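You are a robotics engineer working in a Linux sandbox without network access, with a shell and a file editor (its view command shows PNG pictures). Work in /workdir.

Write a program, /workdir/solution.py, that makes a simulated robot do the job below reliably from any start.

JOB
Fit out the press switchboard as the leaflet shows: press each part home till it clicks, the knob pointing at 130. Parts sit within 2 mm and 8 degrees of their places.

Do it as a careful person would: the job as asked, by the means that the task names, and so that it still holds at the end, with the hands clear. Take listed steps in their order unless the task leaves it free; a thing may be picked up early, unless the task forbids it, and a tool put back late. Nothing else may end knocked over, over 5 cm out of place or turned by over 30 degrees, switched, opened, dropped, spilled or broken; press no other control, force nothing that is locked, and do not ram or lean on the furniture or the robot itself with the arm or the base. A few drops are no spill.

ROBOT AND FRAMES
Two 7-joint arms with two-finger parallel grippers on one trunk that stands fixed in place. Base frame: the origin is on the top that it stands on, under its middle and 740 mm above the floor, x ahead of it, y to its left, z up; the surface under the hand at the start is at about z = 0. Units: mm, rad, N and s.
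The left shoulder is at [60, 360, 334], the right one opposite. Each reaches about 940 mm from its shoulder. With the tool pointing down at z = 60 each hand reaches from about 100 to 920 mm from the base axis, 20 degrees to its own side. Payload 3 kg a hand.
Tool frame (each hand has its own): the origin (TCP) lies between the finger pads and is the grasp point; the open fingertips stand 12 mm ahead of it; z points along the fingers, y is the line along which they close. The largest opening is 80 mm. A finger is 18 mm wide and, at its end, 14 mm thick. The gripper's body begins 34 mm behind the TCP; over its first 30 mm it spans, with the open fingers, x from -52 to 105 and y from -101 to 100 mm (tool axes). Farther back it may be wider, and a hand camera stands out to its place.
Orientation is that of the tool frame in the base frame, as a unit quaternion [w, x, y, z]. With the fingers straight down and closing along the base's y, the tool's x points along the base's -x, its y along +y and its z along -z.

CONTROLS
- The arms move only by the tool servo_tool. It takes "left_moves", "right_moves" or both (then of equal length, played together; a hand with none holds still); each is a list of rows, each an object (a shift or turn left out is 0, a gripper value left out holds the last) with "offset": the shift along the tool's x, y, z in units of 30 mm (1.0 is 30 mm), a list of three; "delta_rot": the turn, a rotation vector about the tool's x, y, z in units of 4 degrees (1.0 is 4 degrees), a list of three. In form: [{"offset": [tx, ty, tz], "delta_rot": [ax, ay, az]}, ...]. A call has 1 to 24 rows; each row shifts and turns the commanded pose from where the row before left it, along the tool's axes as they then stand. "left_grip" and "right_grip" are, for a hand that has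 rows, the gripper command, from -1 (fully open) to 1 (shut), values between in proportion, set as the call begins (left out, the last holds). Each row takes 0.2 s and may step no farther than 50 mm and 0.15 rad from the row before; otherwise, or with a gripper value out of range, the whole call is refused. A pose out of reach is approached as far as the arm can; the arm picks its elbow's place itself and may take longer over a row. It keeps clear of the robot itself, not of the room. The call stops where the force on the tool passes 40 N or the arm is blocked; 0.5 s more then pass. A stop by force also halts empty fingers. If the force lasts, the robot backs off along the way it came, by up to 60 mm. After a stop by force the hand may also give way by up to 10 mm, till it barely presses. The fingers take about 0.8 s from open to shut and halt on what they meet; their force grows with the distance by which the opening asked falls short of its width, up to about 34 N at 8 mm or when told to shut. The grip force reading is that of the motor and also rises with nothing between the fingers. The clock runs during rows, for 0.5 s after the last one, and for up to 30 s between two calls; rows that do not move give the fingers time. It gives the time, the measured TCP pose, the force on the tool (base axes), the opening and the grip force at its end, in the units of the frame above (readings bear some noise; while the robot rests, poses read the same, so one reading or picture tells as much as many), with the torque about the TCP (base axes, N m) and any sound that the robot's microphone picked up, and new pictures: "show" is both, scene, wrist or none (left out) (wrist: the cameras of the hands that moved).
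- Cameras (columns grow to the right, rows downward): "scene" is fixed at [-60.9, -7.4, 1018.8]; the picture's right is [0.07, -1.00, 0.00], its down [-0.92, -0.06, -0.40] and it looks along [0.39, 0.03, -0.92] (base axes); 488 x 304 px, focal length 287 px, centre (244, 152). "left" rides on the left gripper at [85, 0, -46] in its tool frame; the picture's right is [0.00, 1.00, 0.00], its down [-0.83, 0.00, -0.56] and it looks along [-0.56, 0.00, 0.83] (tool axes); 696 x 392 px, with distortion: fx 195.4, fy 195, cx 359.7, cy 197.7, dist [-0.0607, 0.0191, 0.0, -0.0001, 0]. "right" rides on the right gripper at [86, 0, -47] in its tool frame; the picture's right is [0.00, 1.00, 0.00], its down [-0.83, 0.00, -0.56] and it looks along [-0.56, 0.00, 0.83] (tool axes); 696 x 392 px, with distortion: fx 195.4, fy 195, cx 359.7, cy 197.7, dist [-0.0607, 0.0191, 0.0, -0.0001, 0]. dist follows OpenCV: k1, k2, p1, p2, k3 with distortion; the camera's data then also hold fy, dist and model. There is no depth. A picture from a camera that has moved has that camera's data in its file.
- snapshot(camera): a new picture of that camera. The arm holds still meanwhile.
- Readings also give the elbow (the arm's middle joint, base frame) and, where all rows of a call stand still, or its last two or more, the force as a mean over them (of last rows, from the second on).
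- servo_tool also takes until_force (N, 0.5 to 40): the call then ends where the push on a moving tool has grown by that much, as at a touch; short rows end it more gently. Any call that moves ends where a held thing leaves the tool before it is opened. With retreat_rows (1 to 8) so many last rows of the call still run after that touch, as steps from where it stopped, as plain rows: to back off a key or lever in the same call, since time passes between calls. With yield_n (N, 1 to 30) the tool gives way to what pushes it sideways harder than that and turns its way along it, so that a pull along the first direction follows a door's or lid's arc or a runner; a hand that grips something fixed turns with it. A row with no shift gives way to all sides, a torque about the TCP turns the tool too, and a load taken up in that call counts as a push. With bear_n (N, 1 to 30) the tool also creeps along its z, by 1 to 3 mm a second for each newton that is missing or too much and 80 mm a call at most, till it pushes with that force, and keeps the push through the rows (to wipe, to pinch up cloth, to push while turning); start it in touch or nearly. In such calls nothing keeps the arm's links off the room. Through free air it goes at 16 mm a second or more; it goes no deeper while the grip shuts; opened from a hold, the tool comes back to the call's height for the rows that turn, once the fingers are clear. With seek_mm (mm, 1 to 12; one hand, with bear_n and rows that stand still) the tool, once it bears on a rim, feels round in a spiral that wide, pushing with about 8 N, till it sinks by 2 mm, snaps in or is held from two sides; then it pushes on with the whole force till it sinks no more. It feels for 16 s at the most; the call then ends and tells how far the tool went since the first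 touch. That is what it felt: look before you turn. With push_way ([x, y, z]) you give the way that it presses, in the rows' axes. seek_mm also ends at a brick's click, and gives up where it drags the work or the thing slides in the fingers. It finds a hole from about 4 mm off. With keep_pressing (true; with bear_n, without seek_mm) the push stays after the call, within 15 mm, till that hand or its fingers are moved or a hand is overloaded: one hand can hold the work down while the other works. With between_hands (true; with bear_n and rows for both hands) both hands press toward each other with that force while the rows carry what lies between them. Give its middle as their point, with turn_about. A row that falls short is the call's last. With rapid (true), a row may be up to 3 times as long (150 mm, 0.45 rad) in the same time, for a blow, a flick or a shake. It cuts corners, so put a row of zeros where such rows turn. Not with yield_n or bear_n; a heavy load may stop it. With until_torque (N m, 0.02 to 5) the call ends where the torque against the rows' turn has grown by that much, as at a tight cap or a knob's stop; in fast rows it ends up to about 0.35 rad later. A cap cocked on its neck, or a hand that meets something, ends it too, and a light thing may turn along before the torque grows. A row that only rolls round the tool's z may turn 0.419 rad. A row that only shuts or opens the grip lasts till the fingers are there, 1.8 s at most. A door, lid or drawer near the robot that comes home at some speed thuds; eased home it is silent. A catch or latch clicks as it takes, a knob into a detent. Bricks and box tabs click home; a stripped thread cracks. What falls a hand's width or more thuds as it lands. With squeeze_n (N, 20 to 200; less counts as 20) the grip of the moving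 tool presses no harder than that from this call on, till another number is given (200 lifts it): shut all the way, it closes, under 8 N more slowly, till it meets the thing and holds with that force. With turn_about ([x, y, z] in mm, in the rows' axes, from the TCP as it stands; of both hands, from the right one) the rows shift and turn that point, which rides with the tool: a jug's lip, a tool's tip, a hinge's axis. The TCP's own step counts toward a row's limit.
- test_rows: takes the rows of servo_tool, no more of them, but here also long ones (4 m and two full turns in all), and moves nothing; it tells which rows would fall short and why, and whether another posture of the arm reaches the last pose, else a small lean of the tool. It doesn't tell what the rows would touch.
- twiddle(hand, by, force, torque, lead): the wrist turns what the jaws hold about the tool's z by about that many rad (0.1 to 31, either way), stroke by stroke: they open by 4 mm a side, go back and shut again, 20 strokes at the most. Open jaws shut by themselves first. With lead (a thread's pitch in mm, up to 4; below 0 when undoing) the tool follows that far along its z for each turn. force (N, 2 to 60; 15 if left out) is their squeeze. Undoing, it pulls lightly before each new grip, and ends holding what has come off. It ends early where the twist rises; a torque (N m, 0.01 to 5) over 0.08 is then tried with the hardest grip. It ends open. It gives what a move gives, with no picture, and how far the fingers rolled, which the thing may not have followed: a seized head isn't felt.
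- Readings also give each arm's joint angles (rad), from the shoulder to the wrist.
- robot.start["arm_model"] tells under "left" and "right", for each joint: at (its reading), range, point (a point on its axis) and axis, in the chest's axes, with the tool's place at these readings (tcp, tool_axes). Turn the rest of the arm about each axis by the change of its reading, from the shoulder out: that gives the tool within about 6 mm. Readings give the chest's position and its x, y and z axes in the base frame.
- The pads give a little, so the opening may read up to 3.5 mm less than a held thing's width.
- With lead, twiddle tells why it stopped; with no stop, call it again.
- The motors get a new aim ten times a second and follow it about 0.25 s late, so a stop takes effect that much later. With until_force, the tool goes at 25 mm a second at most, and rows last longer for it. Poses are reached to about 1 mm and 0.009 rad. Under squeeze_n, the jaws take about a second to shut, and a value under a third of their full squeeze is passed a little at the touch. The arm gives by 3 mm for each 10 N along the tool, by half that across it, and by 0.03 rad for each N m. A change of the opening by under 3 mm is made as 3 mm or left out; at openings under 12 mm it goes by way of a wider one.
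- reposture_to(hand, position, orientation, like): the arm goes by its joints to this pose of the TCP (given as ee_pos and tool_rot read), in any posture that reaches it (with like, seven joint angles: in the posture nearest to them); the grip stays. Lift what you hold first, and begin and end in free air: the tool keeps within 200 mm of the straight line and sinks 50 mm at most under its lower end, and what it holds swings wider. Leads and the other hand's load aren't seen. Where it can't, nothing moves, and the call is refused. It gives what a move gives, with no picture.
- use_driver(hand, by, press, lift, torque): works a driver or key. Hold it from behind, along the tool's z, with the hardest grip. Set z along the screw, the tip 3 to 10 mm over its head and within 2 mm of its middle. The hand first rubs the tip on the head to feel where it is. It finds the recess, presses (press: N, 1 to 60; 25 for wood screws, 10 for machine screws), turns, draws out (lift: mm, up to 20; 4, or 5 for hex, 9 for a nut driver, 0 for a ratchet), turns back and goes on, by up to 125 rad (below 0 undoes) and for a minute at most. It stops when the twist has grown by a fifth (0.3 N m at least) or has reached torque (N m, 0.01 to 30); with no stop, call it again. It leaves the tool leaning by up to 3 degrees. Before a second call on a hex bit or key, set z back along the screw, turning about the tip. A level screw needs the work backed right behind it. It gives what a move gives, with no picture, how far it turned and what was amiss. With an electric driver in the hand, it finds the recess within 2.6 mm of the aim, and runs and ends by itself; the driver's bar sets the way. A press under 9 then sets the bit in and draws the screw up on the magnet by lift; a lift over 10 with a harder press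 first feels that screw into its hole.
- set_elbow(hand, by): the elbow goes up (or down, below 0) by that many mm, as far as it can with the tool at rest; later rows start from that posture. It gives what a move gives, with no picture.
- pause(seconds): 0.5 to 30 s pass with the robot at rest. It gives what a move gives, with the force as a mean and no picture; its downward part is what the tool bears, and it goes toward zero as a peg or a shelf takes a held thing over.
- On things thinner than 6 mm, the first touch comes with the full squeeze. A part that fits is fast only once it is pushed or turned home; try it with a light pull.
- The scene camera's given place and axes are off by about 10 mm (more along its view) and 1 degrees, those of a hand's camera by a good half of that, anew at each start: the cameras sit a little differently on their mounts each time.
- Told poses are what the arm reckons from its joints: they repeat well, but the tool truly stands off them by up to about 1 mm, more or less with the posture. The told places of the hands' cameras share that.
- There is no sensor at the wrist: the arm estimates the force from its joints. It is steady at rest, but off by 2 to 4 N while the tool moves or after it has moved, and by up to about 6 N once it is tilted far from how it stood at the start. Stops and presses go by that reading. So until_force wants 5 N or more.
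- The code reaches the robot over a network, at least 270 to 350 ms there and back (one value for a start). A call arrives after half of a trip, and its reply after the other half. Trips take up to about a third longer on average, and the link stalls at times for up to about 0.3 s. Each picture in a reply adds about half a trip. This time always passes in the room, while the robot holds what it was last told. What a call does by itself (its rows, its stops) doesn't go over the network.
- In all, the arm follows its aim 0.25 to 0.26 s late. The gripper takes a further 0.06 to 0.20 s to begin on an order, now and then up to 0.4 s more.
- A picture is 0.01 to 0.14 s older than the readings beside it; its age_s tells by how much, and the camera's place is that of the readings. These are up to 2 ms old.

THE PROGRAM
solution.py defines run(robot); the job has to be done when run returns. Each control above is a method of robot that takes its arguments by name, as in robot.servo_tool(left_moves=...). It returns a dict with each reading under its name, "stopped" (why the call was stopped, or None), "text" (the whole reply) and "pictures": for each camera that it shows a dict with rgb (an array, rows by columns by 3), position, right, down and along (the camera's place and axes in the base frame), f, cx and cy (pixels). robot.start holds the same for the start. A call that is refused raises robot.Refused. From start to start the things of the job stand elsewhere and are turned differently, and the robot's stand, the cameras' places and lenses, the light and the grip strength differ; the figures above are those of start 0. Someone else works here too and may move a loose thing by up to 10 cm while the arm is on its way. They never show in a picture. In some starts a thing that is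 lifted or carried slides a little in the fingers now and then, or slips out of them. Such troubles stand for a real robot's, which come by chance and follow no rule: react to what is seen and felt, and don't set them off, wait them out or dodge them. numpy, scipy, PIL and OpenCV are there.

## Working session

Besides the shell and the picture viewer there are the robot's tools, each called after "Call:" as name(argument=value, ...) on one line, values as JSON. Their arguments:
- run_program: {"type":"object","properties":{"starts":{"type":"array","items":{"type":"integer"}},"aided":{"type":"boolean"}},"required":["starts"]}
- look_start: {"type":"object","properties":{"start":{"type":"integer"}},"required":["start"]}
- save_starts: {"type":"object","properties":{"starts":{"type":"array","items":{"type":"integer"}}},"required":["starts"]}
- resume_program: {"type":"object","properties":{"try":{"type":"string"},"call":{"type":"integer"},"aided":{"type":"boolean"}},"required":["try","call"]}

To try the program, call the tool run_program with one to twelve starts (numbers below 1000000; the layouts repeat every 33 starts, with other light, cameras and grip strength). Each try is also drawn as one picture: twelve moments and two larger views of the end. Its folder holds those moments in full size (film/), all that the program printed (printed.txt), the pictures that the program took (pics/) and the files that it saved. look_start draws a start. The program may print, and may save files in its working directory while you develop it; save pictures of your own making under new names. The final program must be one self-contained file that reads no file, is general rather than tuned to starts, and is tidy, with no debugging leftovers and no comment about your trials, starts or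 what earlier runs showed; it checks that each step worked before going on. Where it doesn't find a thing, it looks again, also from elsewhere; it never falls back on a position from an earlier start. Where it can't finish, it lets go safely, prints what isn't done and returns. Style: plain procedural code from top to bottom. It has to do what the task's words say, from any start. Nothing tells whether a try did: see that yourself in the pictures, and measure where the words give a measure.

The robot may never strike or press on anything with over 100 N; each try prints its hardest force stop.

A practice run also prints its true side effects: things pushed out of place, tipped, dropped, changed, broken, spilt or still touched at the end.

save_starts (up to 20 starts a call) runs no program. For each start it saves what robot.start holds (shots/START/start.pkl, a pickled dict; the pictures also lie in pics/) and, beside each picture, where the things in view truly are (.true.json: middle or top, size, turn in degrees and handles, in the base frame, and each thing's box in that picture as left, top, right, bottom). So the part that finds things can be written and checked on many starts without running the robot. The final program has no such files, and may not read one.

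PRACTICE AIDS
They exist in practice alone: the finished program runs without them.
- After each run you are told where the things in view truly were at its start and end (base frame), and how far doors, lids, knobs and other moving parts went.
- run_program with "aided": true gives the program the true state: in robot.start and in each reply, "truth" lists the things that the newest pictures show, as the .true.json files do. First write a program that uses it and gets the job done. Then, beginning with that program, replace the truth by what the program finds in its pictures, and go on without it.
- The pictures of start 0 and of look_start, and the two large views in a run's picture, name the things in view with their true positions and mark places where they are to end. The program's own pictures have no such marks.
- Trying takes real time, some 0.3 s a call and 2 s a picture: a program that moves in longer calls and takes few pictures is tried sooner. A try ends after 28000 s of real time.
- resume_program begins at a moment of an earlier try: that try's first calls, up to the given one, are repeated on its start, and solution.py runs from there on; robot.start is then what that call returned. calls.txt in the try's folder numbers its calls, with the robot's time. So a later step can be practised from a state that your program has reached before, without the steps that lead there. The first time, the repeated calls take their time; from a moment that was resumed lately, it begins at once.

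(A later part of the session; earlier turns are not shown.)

Call:
run_program(starts=[439,440,448,454,457,459,447,451,429,458,460,445])

```text
start 439: the program ran to its end; ended at 1010 s after 513 calls; force stops 0; side effects: none; picture: runs/046_start439/film.png
truly, at the start (base frame, mm): fuse carrier middle [419.0, -269.0, 35.0], turned -154.0 degrees; fuse carrier middle [204.0, -537.0, 19.0], turned 162.0 degrees; heater relay middle [443.0, -91.0, 27.0], turned 91.0 degrees; press timer middle [202.0, -395.0, 29.0], turned -180.0 degrees; red pilot lamp middle [145.0, -864.0, 11.0], turned -138.0 degrees; green pilot lamp middle [262.0, -658.0, 23.0], turned 50.0 degrees; heat knob middle [313.0, -880.0, 10.0], turned -61.0 degrees; terminal cover middle [347.0, -733.0, 23.0], turned -153.0 degrees; blue work shorts middle [626.0, -130.0, 33.0], its own corners (two of the hem, then the upper outer ends) [[574.0, -122.0, 1.0], [579.0, -239.0, 1.0], [687.0, -253.0, 3.0], [714.0, -104.0, 3.0]], the middle of its top edge [643.0, -208.0, 1.0], 18% lying open; green tray middle [380.0, 192.0, 20.0], turned -90.0 degrees
truly, at the end (base frame, mm): fuse carrier middle [407.0, -408.0, 74.0], turned 90.0 degrees; fuse carrier middle [407.0, -358.0, 74.0], turned -90.0 degrees; heater relay middle [411.0, -480.0, 82.0], turned -90.0 degrees; press timer middle [411.0, -562.0, 89.0], turned -90.0 degrees; red pilot lamp middle [318.0, -358.0, 70.0], turned -135.0 degrees; green pilot lamp middle [318.0, -408.0, 70.0], turned 66.0 degrees; heat knob middle [314.0, -480.0, 65.0], turned -89.0 degrees; terminal cover middle [314.0, -562.0, 63.0], turned -91.0 degrees
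All parts have clicked home.

start 440: the program ran to its end; ended at 1140 s after 561 calls; force stops 0; side effects: none; picture: runs/046_start440/film.png
truly, at the start (base frame, mm): fuse carrier middle [207.0, 287.0, 19.0], turned -131.0 degrees; fuse carrier middle [209.0, 394.0, 20.0], turned 140.0 degrees; heater relay middle [284.0, 245.0, 27.0], turned -178.0 degrees; press timer middle [409.0, 452.0, 34.0], turned 77.0 degrees; red pilot lamp middle [238.0, -343.0, 11.0], turned -29.0 degrees; green pilot lamp middle [275.0, -260.0, 23.0], turned 156.0 degrees; heat knob middle [299.0, -335.0, 10.0], turned -88.0 degrees; terminal cover middle [361.0, -148.0, 23.0], turned -166.0 degrees; switchboard leaflet middle [613.0, -143.0, 133.0], turned -90.0 degrees; press switchboard middle [365.0, 80.0, 41.0], turned -90.0 degrees; electrical parts board middle [365.0, 80.0, 13.0], turned -90.0 degrees; blue work shorts middle [626.0, 419.0, 33.0], its own corners (two of the hem, then the upper outer ends) [[574.0, 428.0, 1.0], [579.0, 311.0, 1.0], [687.0, 297.0, 3.0], [714.0, 446.0, 3.0]], the middle of its top edge [642.0, 341.0, 1.0], 18% lying open
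truly, at the end (base frame, mm): fuse carrier middle [405.0, 142.0, 74.0], turned 90.0 degrees; fuse carrier middle [405.0, 192.0, 74.0], turned 90.0 degrees; heater relay middle [410.0, 70.0, 82.0], turned -90.0 degrees; press timer middle [410.0, -12.0, 89.0], turned -90.0 degrees; red pilot lamp middle [317.0, 192.0, 70.0], turned 23.0 degrees; green pilot lamp middle [317.0, 142.0, 70.0], turned -126.0 degrees; heat knob middle [313.0, 70.0, 65.0], turned -89.0 degrees; terminal cover middle [313.0, -12.0, 63.0], turned -90.0 degrees
All parts have clicked home.

start 448: the program ran to its end; ended at 1064 s after 524 calls; force stops 0; side effects: none; picture: runs/046_start448/film.png
truly, at the start (base frame, mm): fuse carrier middle [203.0, 261.0, 19.0], turned 167.0 degrees; fuse carrier middle [438.0, 415.0, 24.0], turned 73.0 degrees; heater relay middle [401.0, 482.0, 21.0], turned 90.0 degrees; press timer middle [312.0, 441.0, 34.0], turned 80.0 degrees; red pilot lamp middle [274.0, -312.0, 14.0], turned 38.0 degrees; green pilot lamp middle [230.0, -152.0, 23.0], turned -98.0 degrees; heat knob middle [237.0, -289.0, 22.0], turned -64.0 degrees; terminal cover middle [377.0, -124.0, 23.0], turned 6.0 degrees; switchboard leaflet middle [617.0, -145.0, 133.0], turned -89.0 degrees; blue work shorts middle [626.0, 419.0, 33.0], its own corners (two of the hem, then the upper outer ends) [[574.0, 428.0, 1.0], [579.0, 311.0, 1.0], [687.0, 297.0, 3.0], [714.0, 446.0, 3.0]], the middle of its top edge [642.0, 341.0, 1.0], 18% lying open; press switchboard middle [365.0, 80.0, 41.0], turned -90.0 degrees; electrical parts board middle [365.0, 80.0, 13.0], turned -90.0 degrees
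truly, at the end (base frame, mm): fuse carrier middle [405.0, 142.0, 74.0], turned -90.0 degrees; fuse carrier middle [405.0, 192.0, 74.0], turned 90.0 degrees; heater relay middle [410.0, 70.0, 82.0], turned -90.0 degrees; press timer middle [410.0, -12.0, 89.0], turned -90.0 degrees; red pilot lamp middle [317.0, 192.0, 70.0], turned 89.0 degrees; green pilot lamp middle [317.0, 142.0, 70.0], turned -113.0 degrees; heat knob middle [313.0, 70.0, 65.0], turned -89.0 degrees; terminal cover middle [313.0, -12.0, 63.0], turned -89.0 degrees
All parts have clicked home.

start 454: the program ran to its end; ended at 1294 s after 590 calls; force stops 0; side effects: none; picture: runs/046_start454/film.png
truly, at the start (base frame, mm): fuse carrier middle [361.0, 171.0, 24.0], turned 14.0 degrees; fuse carrier middle [183.0, 89.0, 12.0], turned 170.0 degrees; heater relay middle [377.0, 284.0, 27.0], turned -132.0 degrees; press timer middle [212.0, 257.0, 31.0], turned 180.0 degrees; red pilot lamp middle [264.0, -229.0, 23.0], turned -120.0 degrees; green pilot lamp middle [212.0, -325.0, 11.0], turned -11.0 degrees; heat knob middle [276.0, -325.0, 22.0], turned -72.0 degrees; terminal cover middle [357.0, -285.0, 23.0], turned -39.0 degrees; switchboard leaflet middle [630.0, -231.0, 133.0], turned -89.0 degrees; blue work shorts middle [626.0, 319.0, 33.0], its own corners (two of the hem, then the upper outer ends) [[574.0, 328.0, 1.0], [579.0, 211.0, 1.0], [687.0, 197.0, 3.0], [714.0, 346.0, 3.0]], the middle of its top edge [642.0, 241.0, 1.0], 18% lying open; press switchboard middle [365.0, -20.0, 41.0], turned -90.0 degrees; electrical parts board middle [365.0, -20.0, 13.0], turned -90.0 degrees
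truly, at the end (base frame, mm): fuse carrier middle [406.0, 92.0, 74.0], turned 90.0 degrees; fuse carrier middle [405.0, 42.0, 74.0], turned -90.0 degrees; heater relay middle [410.0, -30.0, 82.0], turned -90.0 degrees; press timer middle [410.0, -112.0, 89.0], turned -90.0 degrees; red pilot lamp middle [317.0, 92.0, 70.0], turned -163.0 degrees; green pilot lamp middle [317.0, 42.0, 70.0], turned 94.0 degrees; heat knob middle [313.0, -30.0, 65.0], turned -87.0 degrees; terminal cover middle [313.0, -112.0, 63.0], turned 90.0 degrees
All parts have clicked home.

start 457: the program ran to its end; ended at 1170 s after 617 calls; force stops 3, the hardest at 40 N; side effects: plug cover is still touched; picture: runs/046_start457/film.png
truly, at the start (base frame, mm): fuse carrier middle [138.0, -218.0, 12.0], turned 177.0 degrees; fuse carrier middle [275.0, -27.0, 24.0], turned 12.0 degrees; heater relay middle [211.0, -17.0, 27.0], turned 157.0 degrees; press timer middle [262.0, -135.0, 49.0], turned 43.0 degrees; red pilot lamp middle [149.0, -641.0, 15.0], turned -137.0 degrees; green pilot lamp middle [138.0, -730.0, 11.0], turned 129.0 degrees; heat knob middle [220.0, -585.0, 22.0], turned 55.0 degrees; terminal cover middle [317.0, -638.0, 23.0], turned 126.0 degrees; blue work shorts middle [576.0, -31.0, 33.0], its own corners (two of the hem, then the upper outer ends) [[524.0, -22.0, 1.0], [529.0, -139.0, 1.0], [637.0, -153.0, 3.0], [664.0, -4.0, 3.0]], the middle of its top edge [592.0, -109.0, 1.0], 18% lying open
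truly, at the end (base frame, mm): fuse carrier middle [355.0, -257.0, 75.0], turned -90.0 degrees; fuse carrier middle [356.0, -307.0, 74.0], turned 90.0 degrees; heater relay middle [361.0, -379.0, 82.0], turned -90.0 degrees; press timer middle [362.0, -461.0, 89.0], turned -90.0 degrees; red pilot lamp middle [267.0, -258.0, 70.0], turned 71.0 degrees; green pilot lamp middle [267.0, -308.0, 70.0], turned -86.0 degrees; heat knob middle [264.0, -380.0, 65.0], turned -91.0 degrees; terminal cover middle [220.0, -677.0, 436.0], turned 73.0 degrees
All parts have clicked home.

start 459: the program ran to its end; ended at 992 s after 479 calls; force stops 0; side effects: none; picture: runs/046_start459/film.png
truly, at the start (base frame, mm): fuse carrier middle [303.0, -225.0, 24.0], turned -90.0 degrees; fuse carrier middle [212.0, -383.0, 20.0], turned -133.0 degrees; heater relay middle [291.0, -129.0, 27.0], turned -19.0 degrees; press timer middle [375.0, -119.0, 34.0], turned 117.0 degrees; red pilot lamp middle [185.0, -749.0, 11.0], turned 173.0 degrees; green pilot lamp middle [244.0, -660.0, 23.0], turned 126.0 degrees; heat knob middle [253.0, -775.0, 22.0], turned 50.0 degrees; terminal cover middle [454.0, -686.0, 23.0], turned -24.0 degrees; blue work shorts middle [626.0, -130.0, 33.0], its own corners (two of the hem, then the upper outer ends) [[574.0, -122.0, 1.0], [579.0, -239.0, 1.0], [687.0, -253.0, 3.0], [714.0, -104.0, 3.0]], the middle of its top edge [643.0, -208.0, 1.0], 18% lying open
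truly, at the end (base frame, mm): fuse carrier middle [406.0, -408.0, 74.0], turned 90.0 degrees; fuse carrier middle [406.0, -358.0, 74.0], turned 90.0 degrees; heater relay middle [410.0, -480.0, 82.0], turned -90.0 degrees; press timer middle [410.0, -562.0, 89.0], turned -90.0 degrees; red pilot lamp middle [317.0, -358.0, 70.0], turned -75.0 degrees; green pilot lamp middle [317.0, -408.0, 70.0], turned -105.0 degrees; heat knob middle [313.0, -480.0, 65.0], turned -90.0 degrees; terminal cover middle [313.0, -562.0, 63.0], turned -90.0 degrees; pressed foil bowl middle [303.0, 791.0, 17.0], turned -90.0 degrees
All parts have clicked home.

start 447: the program ran to its end; ended at 1204 s after 585 calls; force stops 0; side effects: none; picture: runs/046_start447/film.png
truly, at the start (base frame, mm): fuse carrier middle [356.0, 269.0, 24.0], turned -53.0 degrees; fuse carrier middle [209.0, 66.0, 19.0], turned -125.0 degrees; heater relay middle [234.0, 170.0, 27.0], turned 165.0 degrees; press timer middle [313.0, 410.0, 34.0], turned 134.0 degrees; red pilot lamp middle [302.0, -342.0, 11.0], turned -151.0 degrees; green pilot lamp middle [307.0, -257.0, 23.0], turned 144.0 degrees; heat knob middle [253.0, -288.0, 22.0], turned -161.0 degrees; terminal cover middle [456.0, -98.0, 23.0], turned 159.0 degrees; switchboard leaflet middle [619.0, -120.0, 133.0], turned -91.0 degrees; blue work shorts middle [626.0, 419.0, 33.0], its own corners (two of the hem, then the upper outer ends) [[574.0, 428.0, 1.0], [579.0, 311.0, 1.0], [687.0, 297.0, 3.0], [714.0, 446.0, 3.0]], the middle of its top edge [642.0, 341.0, 1.0], 18% lying open; press switchboard middle [365.0, 80.0, 41.0], turned -90.0 degrees; electrical parts board middle [365.0, 80.0, 13.0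], turned -90.0 degrees
truly, at the end (base frame, mm): fuse carrier middle [406.0, 192.0, 74.0], turned 90.0 degrees; fuse carrier middle [406.0, 142.0, 74.0], turned 90.0 degrees; heater relay middle [410.0, 70.0, 82.0], turned -90.0 degrees; press timer middle [410.0, -12.0, 89.0], turned -90.0 degrees; red pilot lamp middle [317.0, 192.0, 70.0], turned -44.0 degrees; green pilot lamp middle [317.0, 142.0, 70.0], turned -161.0 degrees; heat knob middle [313.0, 70.0, 65.0], turned -90.0 degrees; terminal cover middle [313.0, -12.0, 63.0], turned -90.0 degrees
All parts have clicked home.

start 451: the program ran to its end; ended at 1199 s after 608 calls; force stops 0; side effects: none; picture: runs/046_start451/film.png
truly, at the start (base frame, mm): fuse carrier middle [459.0, 28.0, 12.0], turned 81.0 degrees; fuse carrier middle [272.0, -33.0, 24.0], turned -48.0 degrees; heater relay middle [450.0, -115.0, 27.0], turned -140.0 degrees; press timer middle [224.0, -347.0, 34.0], turned 177.0 degrees; red pilot lamp middle [204.0, -558.0, 16.0], turned 175.0 degrees; green pilot lamp middle [198.0, -620.0, 11.0], turned 158.0 degrees; heat knob middle [205.0, -715.0, 16.0], turned 84.0 degrees; terminal cover middle [430.0, -645.0, 23.0], turned -126.0 degrees; press switchboard middle [365.0, -370.0, 41.0], turned -90.0 degrees; blue work shorts middle [626.0, -30.0, 33.0], its own corners (two of the hem, then the upper outer ends) [[574.0, -22.0, 1.0], [579.0, -139.0, 1.0], [687.0, -153.0, 3.0], [714.0, -4.0, 3.0]], the middle of its top edge [642.0, -108.0, 1.0], 18% lying open; electrical parts board middle [365.0, -370.0, 13.0], turned -90.0 degrees; switchboard leaflet middle [629.0, -588.0, 133.0], turned -89.0 degrees; green tray middle [380.0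, 292.0, 20.0], turned -90.0 degrees
truly, at the end (base frame, mm): fuse carrier middle [405.0, -258.0, 74.0], turned 90.0 degrees; fuse carrier middle [406.0, -308.0, 74.0], turned 90.0 degrees; heater relay middle [410.0, -380.0, 82.0], turned -90.0 degrees; press timer middle [410.0, -462.0, 89.0], turned -90.0 degrees; red pilot lamp middle [317.0, -258.0, 70.0], turned 101.0 degrees; green pilot lamp middle [317.0, -308.0, 70.0], turned -30.0 degrees; heat knob middle [313.0, -380.0, 65.0], turned -89.0 degrees; terminal cover middle [313.0, -462.0, 63.0], turned -90.0 degrees
All parts have clicked home.

start 429: the program ran to its end; ended at 1140 s after 562 calls; force stops 0; side effects: none; picture: runs/046_start429/film.png
truly, at the start (base frame, mm): fuse carrier middle [212.0, 181.0, 20.0], turned 131.0 degrees; fuse carrier middle [242.0, 266.0, 24.0], turned -20.0 degrees; heater relay middle [451.0, 354.0, 27.0], turned 76.0 degrees; press timer middle [425.0, 190.0, 49.0], turned -90.0 degrees; red pilot lamp middle [191.0, -266.0, 15.0], turned -10.0 degrees; green pilot lamp middle [312.0, -387.0, 23.0], turned -62.0 degrees; heat knob middle [244.0, -317.0, 22.0], turned -95.0 degrees; terminal cover middle [334.0, -232.0, 23.0], turned 59.0 degrees; switchboard leaflet middle [620.0, -235.0, 133.0], turned -91.0 degrees; blue work shorts middle [626.0, 319.0, 33.0], its own corners (two of the hem, then the upper outer ends) [[574.0, 328.0, 1.0], [579.0, 211.0, 1.0], [687.0, 197.0, 3.0], [714.0, 346.0, 3.0]], the middle of its top edge [642.0, 241.0, 1.0], 18% lying open; press switchboard middle [365.0, -20.0, 41.0], turned -90.0 degrees; electrical parts board middle [365.0, -20.0, 13.0], turned -90.0 degrees
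truly, at the end (base frame, mm): fuse carrier middle [406.0, 92.0, 74.0], turned 90.0 degrees; fuse carrier middle [405.0, 42.0, 74.0], turned 90.0 degrees; heater relay middle [410.0, -30.0, 82.0], turned -90.0 degrees; press timer middle [410.0, -112.0, 89.0], turned -90.0 degrees; red pilot lamp middle [317.0, 92.0, 70.0], turned -7.0 degrees; green pilot lamp middle [317.0, 42.0, 70.0], turned 133.0 degrees; heat knob middle [313.0, -30.0, 65.0], turned -89.0 degrees; terminal cover middle [313.0, -112.0, 63.0], turned 90.0 degrees
All parts have clicked home.

start 458: the program ran to its end; ended at 1205 s after 571 calls; force stops 0; side effects: none; picture: runs/046_start458/film.png
truly, at the start (base frame, mm): fuse carrier middle [478.0, 303.0, 24.0], turned -180.0 degrees; fuse carrier middle [211.0, 274.0, 14.0], turned 177.0 degrees; heater relay middle [211.0, 144.0, 23.0], turned -180.0 degrees; press timer middle [355.0, 444.0, 34.0], turned 90.0 degrees; red pilot lamp middle [255.0, -340.0, 11.0], turned 135.0 degrees; green pilot lamp middle [236.0, -134.0, 23.0], turned -41.0 degrees; heat knob middle [244.0, -197.0, 22.0], turned 30.0 degrees; terminal cover middle [458.0, -156.0, 23.0], turned 167.0 degrees; switchboard leaflet middle [627.0, -93.0, 133.0], turned -90.0 degrees; press switchboard middle [365.0, 80.0, 41.0], turned -90.0 degrees; electrical parts board middle [365.0, 80.0, 13.0], turned -90.0 degrees; blue work shorts middle [626.0, 420.0, 33.0], its own corners (two of the hem, then the upper outer ends) [[573.0, 428.0, 1.0], [578.0, 311.0, 1.0], [687.0, 297.0, 3.0], [714.0, 446.0, 3.0]], the middle of its top edge [642.0, 342.0, 1.0], 18% lying open
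truly, at the end (base frame, mm): fuse carrier middle [406.0, 192.0, 74.0], turned -90.0 degrees; fuse carrier middle [406.0, 142.0, 74.0], turned -90.0 degrees; heater relay middle [410.0, 70.0, 82.0], turned -90.0 degrees; press timer middle [410.0, -12.0, 89.0], turned -90.0 degrees; red pilot lamp middle [317.0, 192.0, 70.0], turned 57.0 degrees; green pilot lamp middle [317.0, 142.0, 70.0], turned -149.0 degrees; heat knob middle [313.0, 70.0, 65.0], turned -90.0 degrees; terminal cover middle [313.0, -12.0, 63.0], turned -90.0 degrees
All parts have clicked home.

start 460: the program ran to its end; ended at 1099 s after 537 calls; force stops 0; side effects: none; picture: runs/046_start460/film.png
truly, at the start (base frame, mm): fuse carrier middle [201.0, 140.0, 14.0], turned 142.0 degrees; fuse carrier middle [234.0, 263.0, 24.0], turned -68.0 degrees; heater relay middle [232.0, 327.0, 27.0], turned -165.0 degrees; press timer middle [377.0, 394.0, 34.0], turned 133.0 degrees; red pilot lamp middle [191.0, -56.0, 11.0], turned -122.0 degrees; green pilot lamp middle [231.0, -113.0, 23.0], turned 88.0 degrees; heat knob middle [253.0, -327.0, 10.0], turned -109.0 degrees; terminal cover middle [383.0, -121.0, 23.0], turned 65.0 degrees; switchboard leaflet middle [619.0, -107.0, 133.0], turned -90.0 degrees; press switchboard middle [365.0, 80.0, 41.0], turned -90.0 degrees; electrical parts board middle [365.0, 80.0, 13.0], turned -90.0 degrees; blue work shorts middle [626.0, 420.0, 33.0], its own corners (two of the hem, then the upper outer ends) [[573.0, 428.0, 1.0], [578.0, 311.0, 1.0], [687.0, 297.0, 3.0], [714.0, 446.0, 3.0]], the middle of its top edge [642.0, 342.0, 1.0], 18% lying open
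truly, at the end (base frame, mm): fuse carrier middle [405.0, 142.0, 74.0], turned 90.0 degrees; fuse carrier middle [405.0, 192.0, 74.0], turned 90.0 degrees; heater relay middle [410.0, 70.0, 82.0], turned -90.0 degrees; press timer middle [410.0, -12.0, 89.0], turned -90.0 degrees; red pilot lamp middle [317.0, 192.0, 70.0], turned 7.0 degrees; green pilot lamp middle [317.0, 142.0, 70.0], turned -173.0 degrees; heat knob middle [313.0, 70.0, 65.0], turned -90.0 degrees; terminal cover middle [313.0, -12.0, 63.0], turned -90.0 degrees
All parts have clicked home.

start 445: the program ran to its end; ended at 995 s after 519 calls; force stops 0; side effects: none; picture: runs/046_start445/film.png
truly, at the start (base frame, mm): fuse carrier middle [231.0, -159.0, 24.0], turned 112.0 degrees; fuse carrier middle [412.0, -75.0, 24.0], turned -160.0 degrees; heater relay middle [209.0, -254.0, 23.0], turned -180.0 degrees; press timer middle [469.0, -240.0, 34.0], turned -33.0 degrees; red pilot lamp middle [240.0, -671.0, 23.0], turned -134.0 degrees; green pilot lamp middle [313.0, -736.0, 23.0], turned -65.0 degrees; heat knob middle [204.0, -788.0, 15.0], turned 90.0 degrees; terminal cover middle [466.0, -662.0, 23.0], turned -19.0 degrees; blue work shorts middle [626.0, -80.0, 33.0], its own corners (two of the hem, then the upper outer ends) [[574.0, -72.0, 1.0], [579.0, -189.0, 1.0], [687.0, -203.0, 3.0], [714.0, -54.0, 3.0]], the middle of its top edge [642.0, -158.0, 1.0], 18% lying open; press switchboard middle [365.0, -420.0, 41.0], turned -90.0 degrees; electrical parts board middle [365.0, -420.0, 13.0], turned -90.0 degrees; switchboard leaflet middle [625.0, -660.0, 133.0], turned -92.0 degrees
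truly, at the end (base frame, mm): fuse carrier middle [406.0, -358.0, 74.0], turned 90.0 degrees; fuse carrier middle [406.0, -308.0, 74.0], turned 90.0 degrees; heater relay middle [410.0, -430.0, 82.0], turned -90.0 degrees; press timer middle [410.0, -512.0, 89.0], turned -90.0 degrees; red pilot lamp middle [317.0, -308.0, 70.0], turned 113.0 degrees; green pilot lamp middle [317.0, -358.0, 70.0], turned 85.0 degrees; heat knob middle [313.0, -430.0, 65.0], turned -90.0 degrees; terminal cover middle [313.0, -512.0, 63.0], turned -90.0 degrees; wooden stacking cup middle [310.0, 590.0, 17.0], turned -90.0 degrees
All parts have clicked home.
```

```bash
cd /workdir; tail -40 runs/046_start457/log.txt | cut -c1-260; ls runs/046_start457
```

```text
[971|101|v74]   pressed [0.3 0.2 0.9] [ 0.1  0.1 -0.1] ['snap'] None [-1.8, -0.8, 18.1]
[973|110|v74] plans knob ['right w32 cost 6.8 c8>c8 az47 lay [-100. -340.   12.] [-0. -0. -1.] THEN right w32 cost 3.8 b28>b28 az-30']
[996|111|v75]   still knob 0.34 17 [ 0.   0.4 -0.1] [ 0. -0. -0.]
[996|111|v75]   still cover 0.62 84 [ 0.1  0.2 -0.1] [ 0.   0.  -0.1]
[1002|111|v75]   at pick [0.  0.1 0.3] [0.2 0.1 0.1] None [-0.6, 1.2, 0.4]
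[1003|111|v75]   gripped 30.2 32.0 [-0.8, 1.5, 0.3]
[1005|111|v75]   lifted [ 0.2  0.  13.6] [0.2 0.1 0.1] None [-0.8, 0.9, -0.8]
[1007|111|v75]   carry True [[223.0, -598.0, 131.0], [223.0, -614.0, 131.0], [222.0, -632.0, 131.0], [221.0, -651.0, 131.0], [219.0, -670.0, 131.0], [216.0, -691.0, 131.0], [212.0, -712.0, 114.0]]
[1023|111|v75]   laid [-0.3  0.   1. ] [-0.2  0.1  0.3] None
[1046|113|v79] measured knob right 0.47 (array([ -99.5, -338.7,   22.6]), array([-0., -0., -1.]), [187, 81, 80, 79, -31, -34, -60, -64])
[1046|115|v79] plans knob ['right w32 cost 3.5 b28>b28 az-50']
[1054|115|v80]   still knob 0.43 41 [ 0.2 -0.4 -0. ] [-0.  -0.   0.1]
[1054|115|v80]   still cover 0.64 91 [ 0.1 -0.5 -0.1] [ 0. -0.  0.]
[1060|115|v80]   at pick [-0.1  0.2 -0.1] [ 0.1 -0.  -0.2] None [-1.4, -0.1, 1.6]
[1062|115|v80]   gripped 30.5 32.0 [-1.2, -0.2, 1.6]
[1064|115|v80]   lifted [ 0.   0.3 14.2] [ 0.1 -0.  -0.1] None [-0.8, 0.8, 0.1]
[1065|115|v80]   carry True [[258.0, -630.0, 179.0], [281.0, -556.0, 179.0], [287.0, -488.0, 179.0], [280.0, -428.0, 179.0], [262.0, -378.0, 119.0]]
[1073|115|v81]   in hand 0.52 70 
[1073|115|v81]   board 0.52 [ 0.1 -0.5  0. ] [-0.  -0.1  0.1] far 0.52 [ 0.1 -0.7  0. ] [-0.  -0.1  0.1] 
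[1076|115|v82]   pointer [(59, np.float64(-0.4)), (59, np.float64(-0.4)), (60, np.float64(0.1))] [ 0.8 -0.8 -2. ] [0.4 0.1 0.1] 0.49
[1079|115|v82]   at lead [-0.4 -1.1  0.1] [ 0.  -0.2 -0. ] None
[1086|115|v82]   pushed [ 0.5 -0.9 -0.1] [-0.3  0.1 -0.2] [] stopped in row 10 (right hand): it sank and bears again, or is held from two sides; the commanded pose is now the measured one  -3.665] / the right tool went since the first touch: [0.4, 0.3, 0.1] / 
[1098|116|v83]   pointer [(91, np.float64(-1.2)), (91, np.float64(-1.2)), (89, np.float64(-1.1))] [-1.  -0.1  1. ] [ 0.2 -0.7 -1.2] 0.61
[1105|116|v83]   touched [-0.1 -0.2  0.6] [ 0.1 -0.2  0.1] [] stopped in row 14 (right hand): the force on the tool changed by as much as was asked; the commanded pose now lies on the row's line, as far along as the tool got [-2.9, 0.4, 2.0]
[1107|116|v83]     heard snap press_home seat_part
[1107|116|v83]   pressed [ 0.3 -0.1 -0.5] [-0.1  0.1 -0.1] ['snap'] None [-6.1, -0.3, 19.4]
[1109|119|v83] plans cover ['right w59 cost 3.4 b0>b0 az1']
[1121|119|v84]   still cover 0.63 89 [ 0.1  0.1 -0.1] [0.  0.  0.3]
[1127|119|v84]   at pick [-0.5 -0.3  0.1] [-0.1 -0.2  0. ] None [0.6, 1.2, 0.5]
[1130|119|v84]   gripped 58.4 59.0 [0.0, 0.8, 0.1]
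[1131|119|v84]   lifted [-0.  -0.2 14.5] [-0.1 -0.2  0.1] None [-1.8, 1.6, 0.6]
[1133|119|v84]   carry False [[238.0, -629.0, 152.0], [263.0, -461.0, 114.0]]
[1133|119|v84] refused right [0.86, 0.48, -1.5, 2.73, 0.95, 0.59, -2.11] [1.16, 0.17, -1.78, 2.72, 2.47, -0.23, -2.84] it found no way there; nothing moved
[1147|120|v85]   in hand 0.60 99 
[1147|120|v85]   board 0.45 [ 0.8 -0.3  0.3] [ 0.1 -0.   0. ] far 0.46 [ 1.1 -0.5  0.2] [ 0.1 -0.   0. ] 
[1151|120|v85]   at lead [-0.1 -0.1 -0.9] [-0.2 -0.1 -0.2] None
[1155|120|v85]     heard snap feel_in seat_part
[1155|120|v85]   pushed [ 0.3 -0.5 -0.1] [-0.3  0.   0.3] ['snap'] stopped in row 10 (right hand): the force on the tool passed its limit at 40 N (the readings are from after the stop); the commanded pose is now the measured one chest position: [-0.0, 0.1, 334
[1161|120|v85]     heard pop move rise
[1161|120|v85] rise failed right stopped in row 2 (right hand): the held thing left the tool; the commanded pose is now the measured one [-0.5  0.  19.3] [ 0.1  0.1 -0.5]
calls.txt
film
film.png
log.txt
pics
printed.txt
solution.py
views.pkl
```

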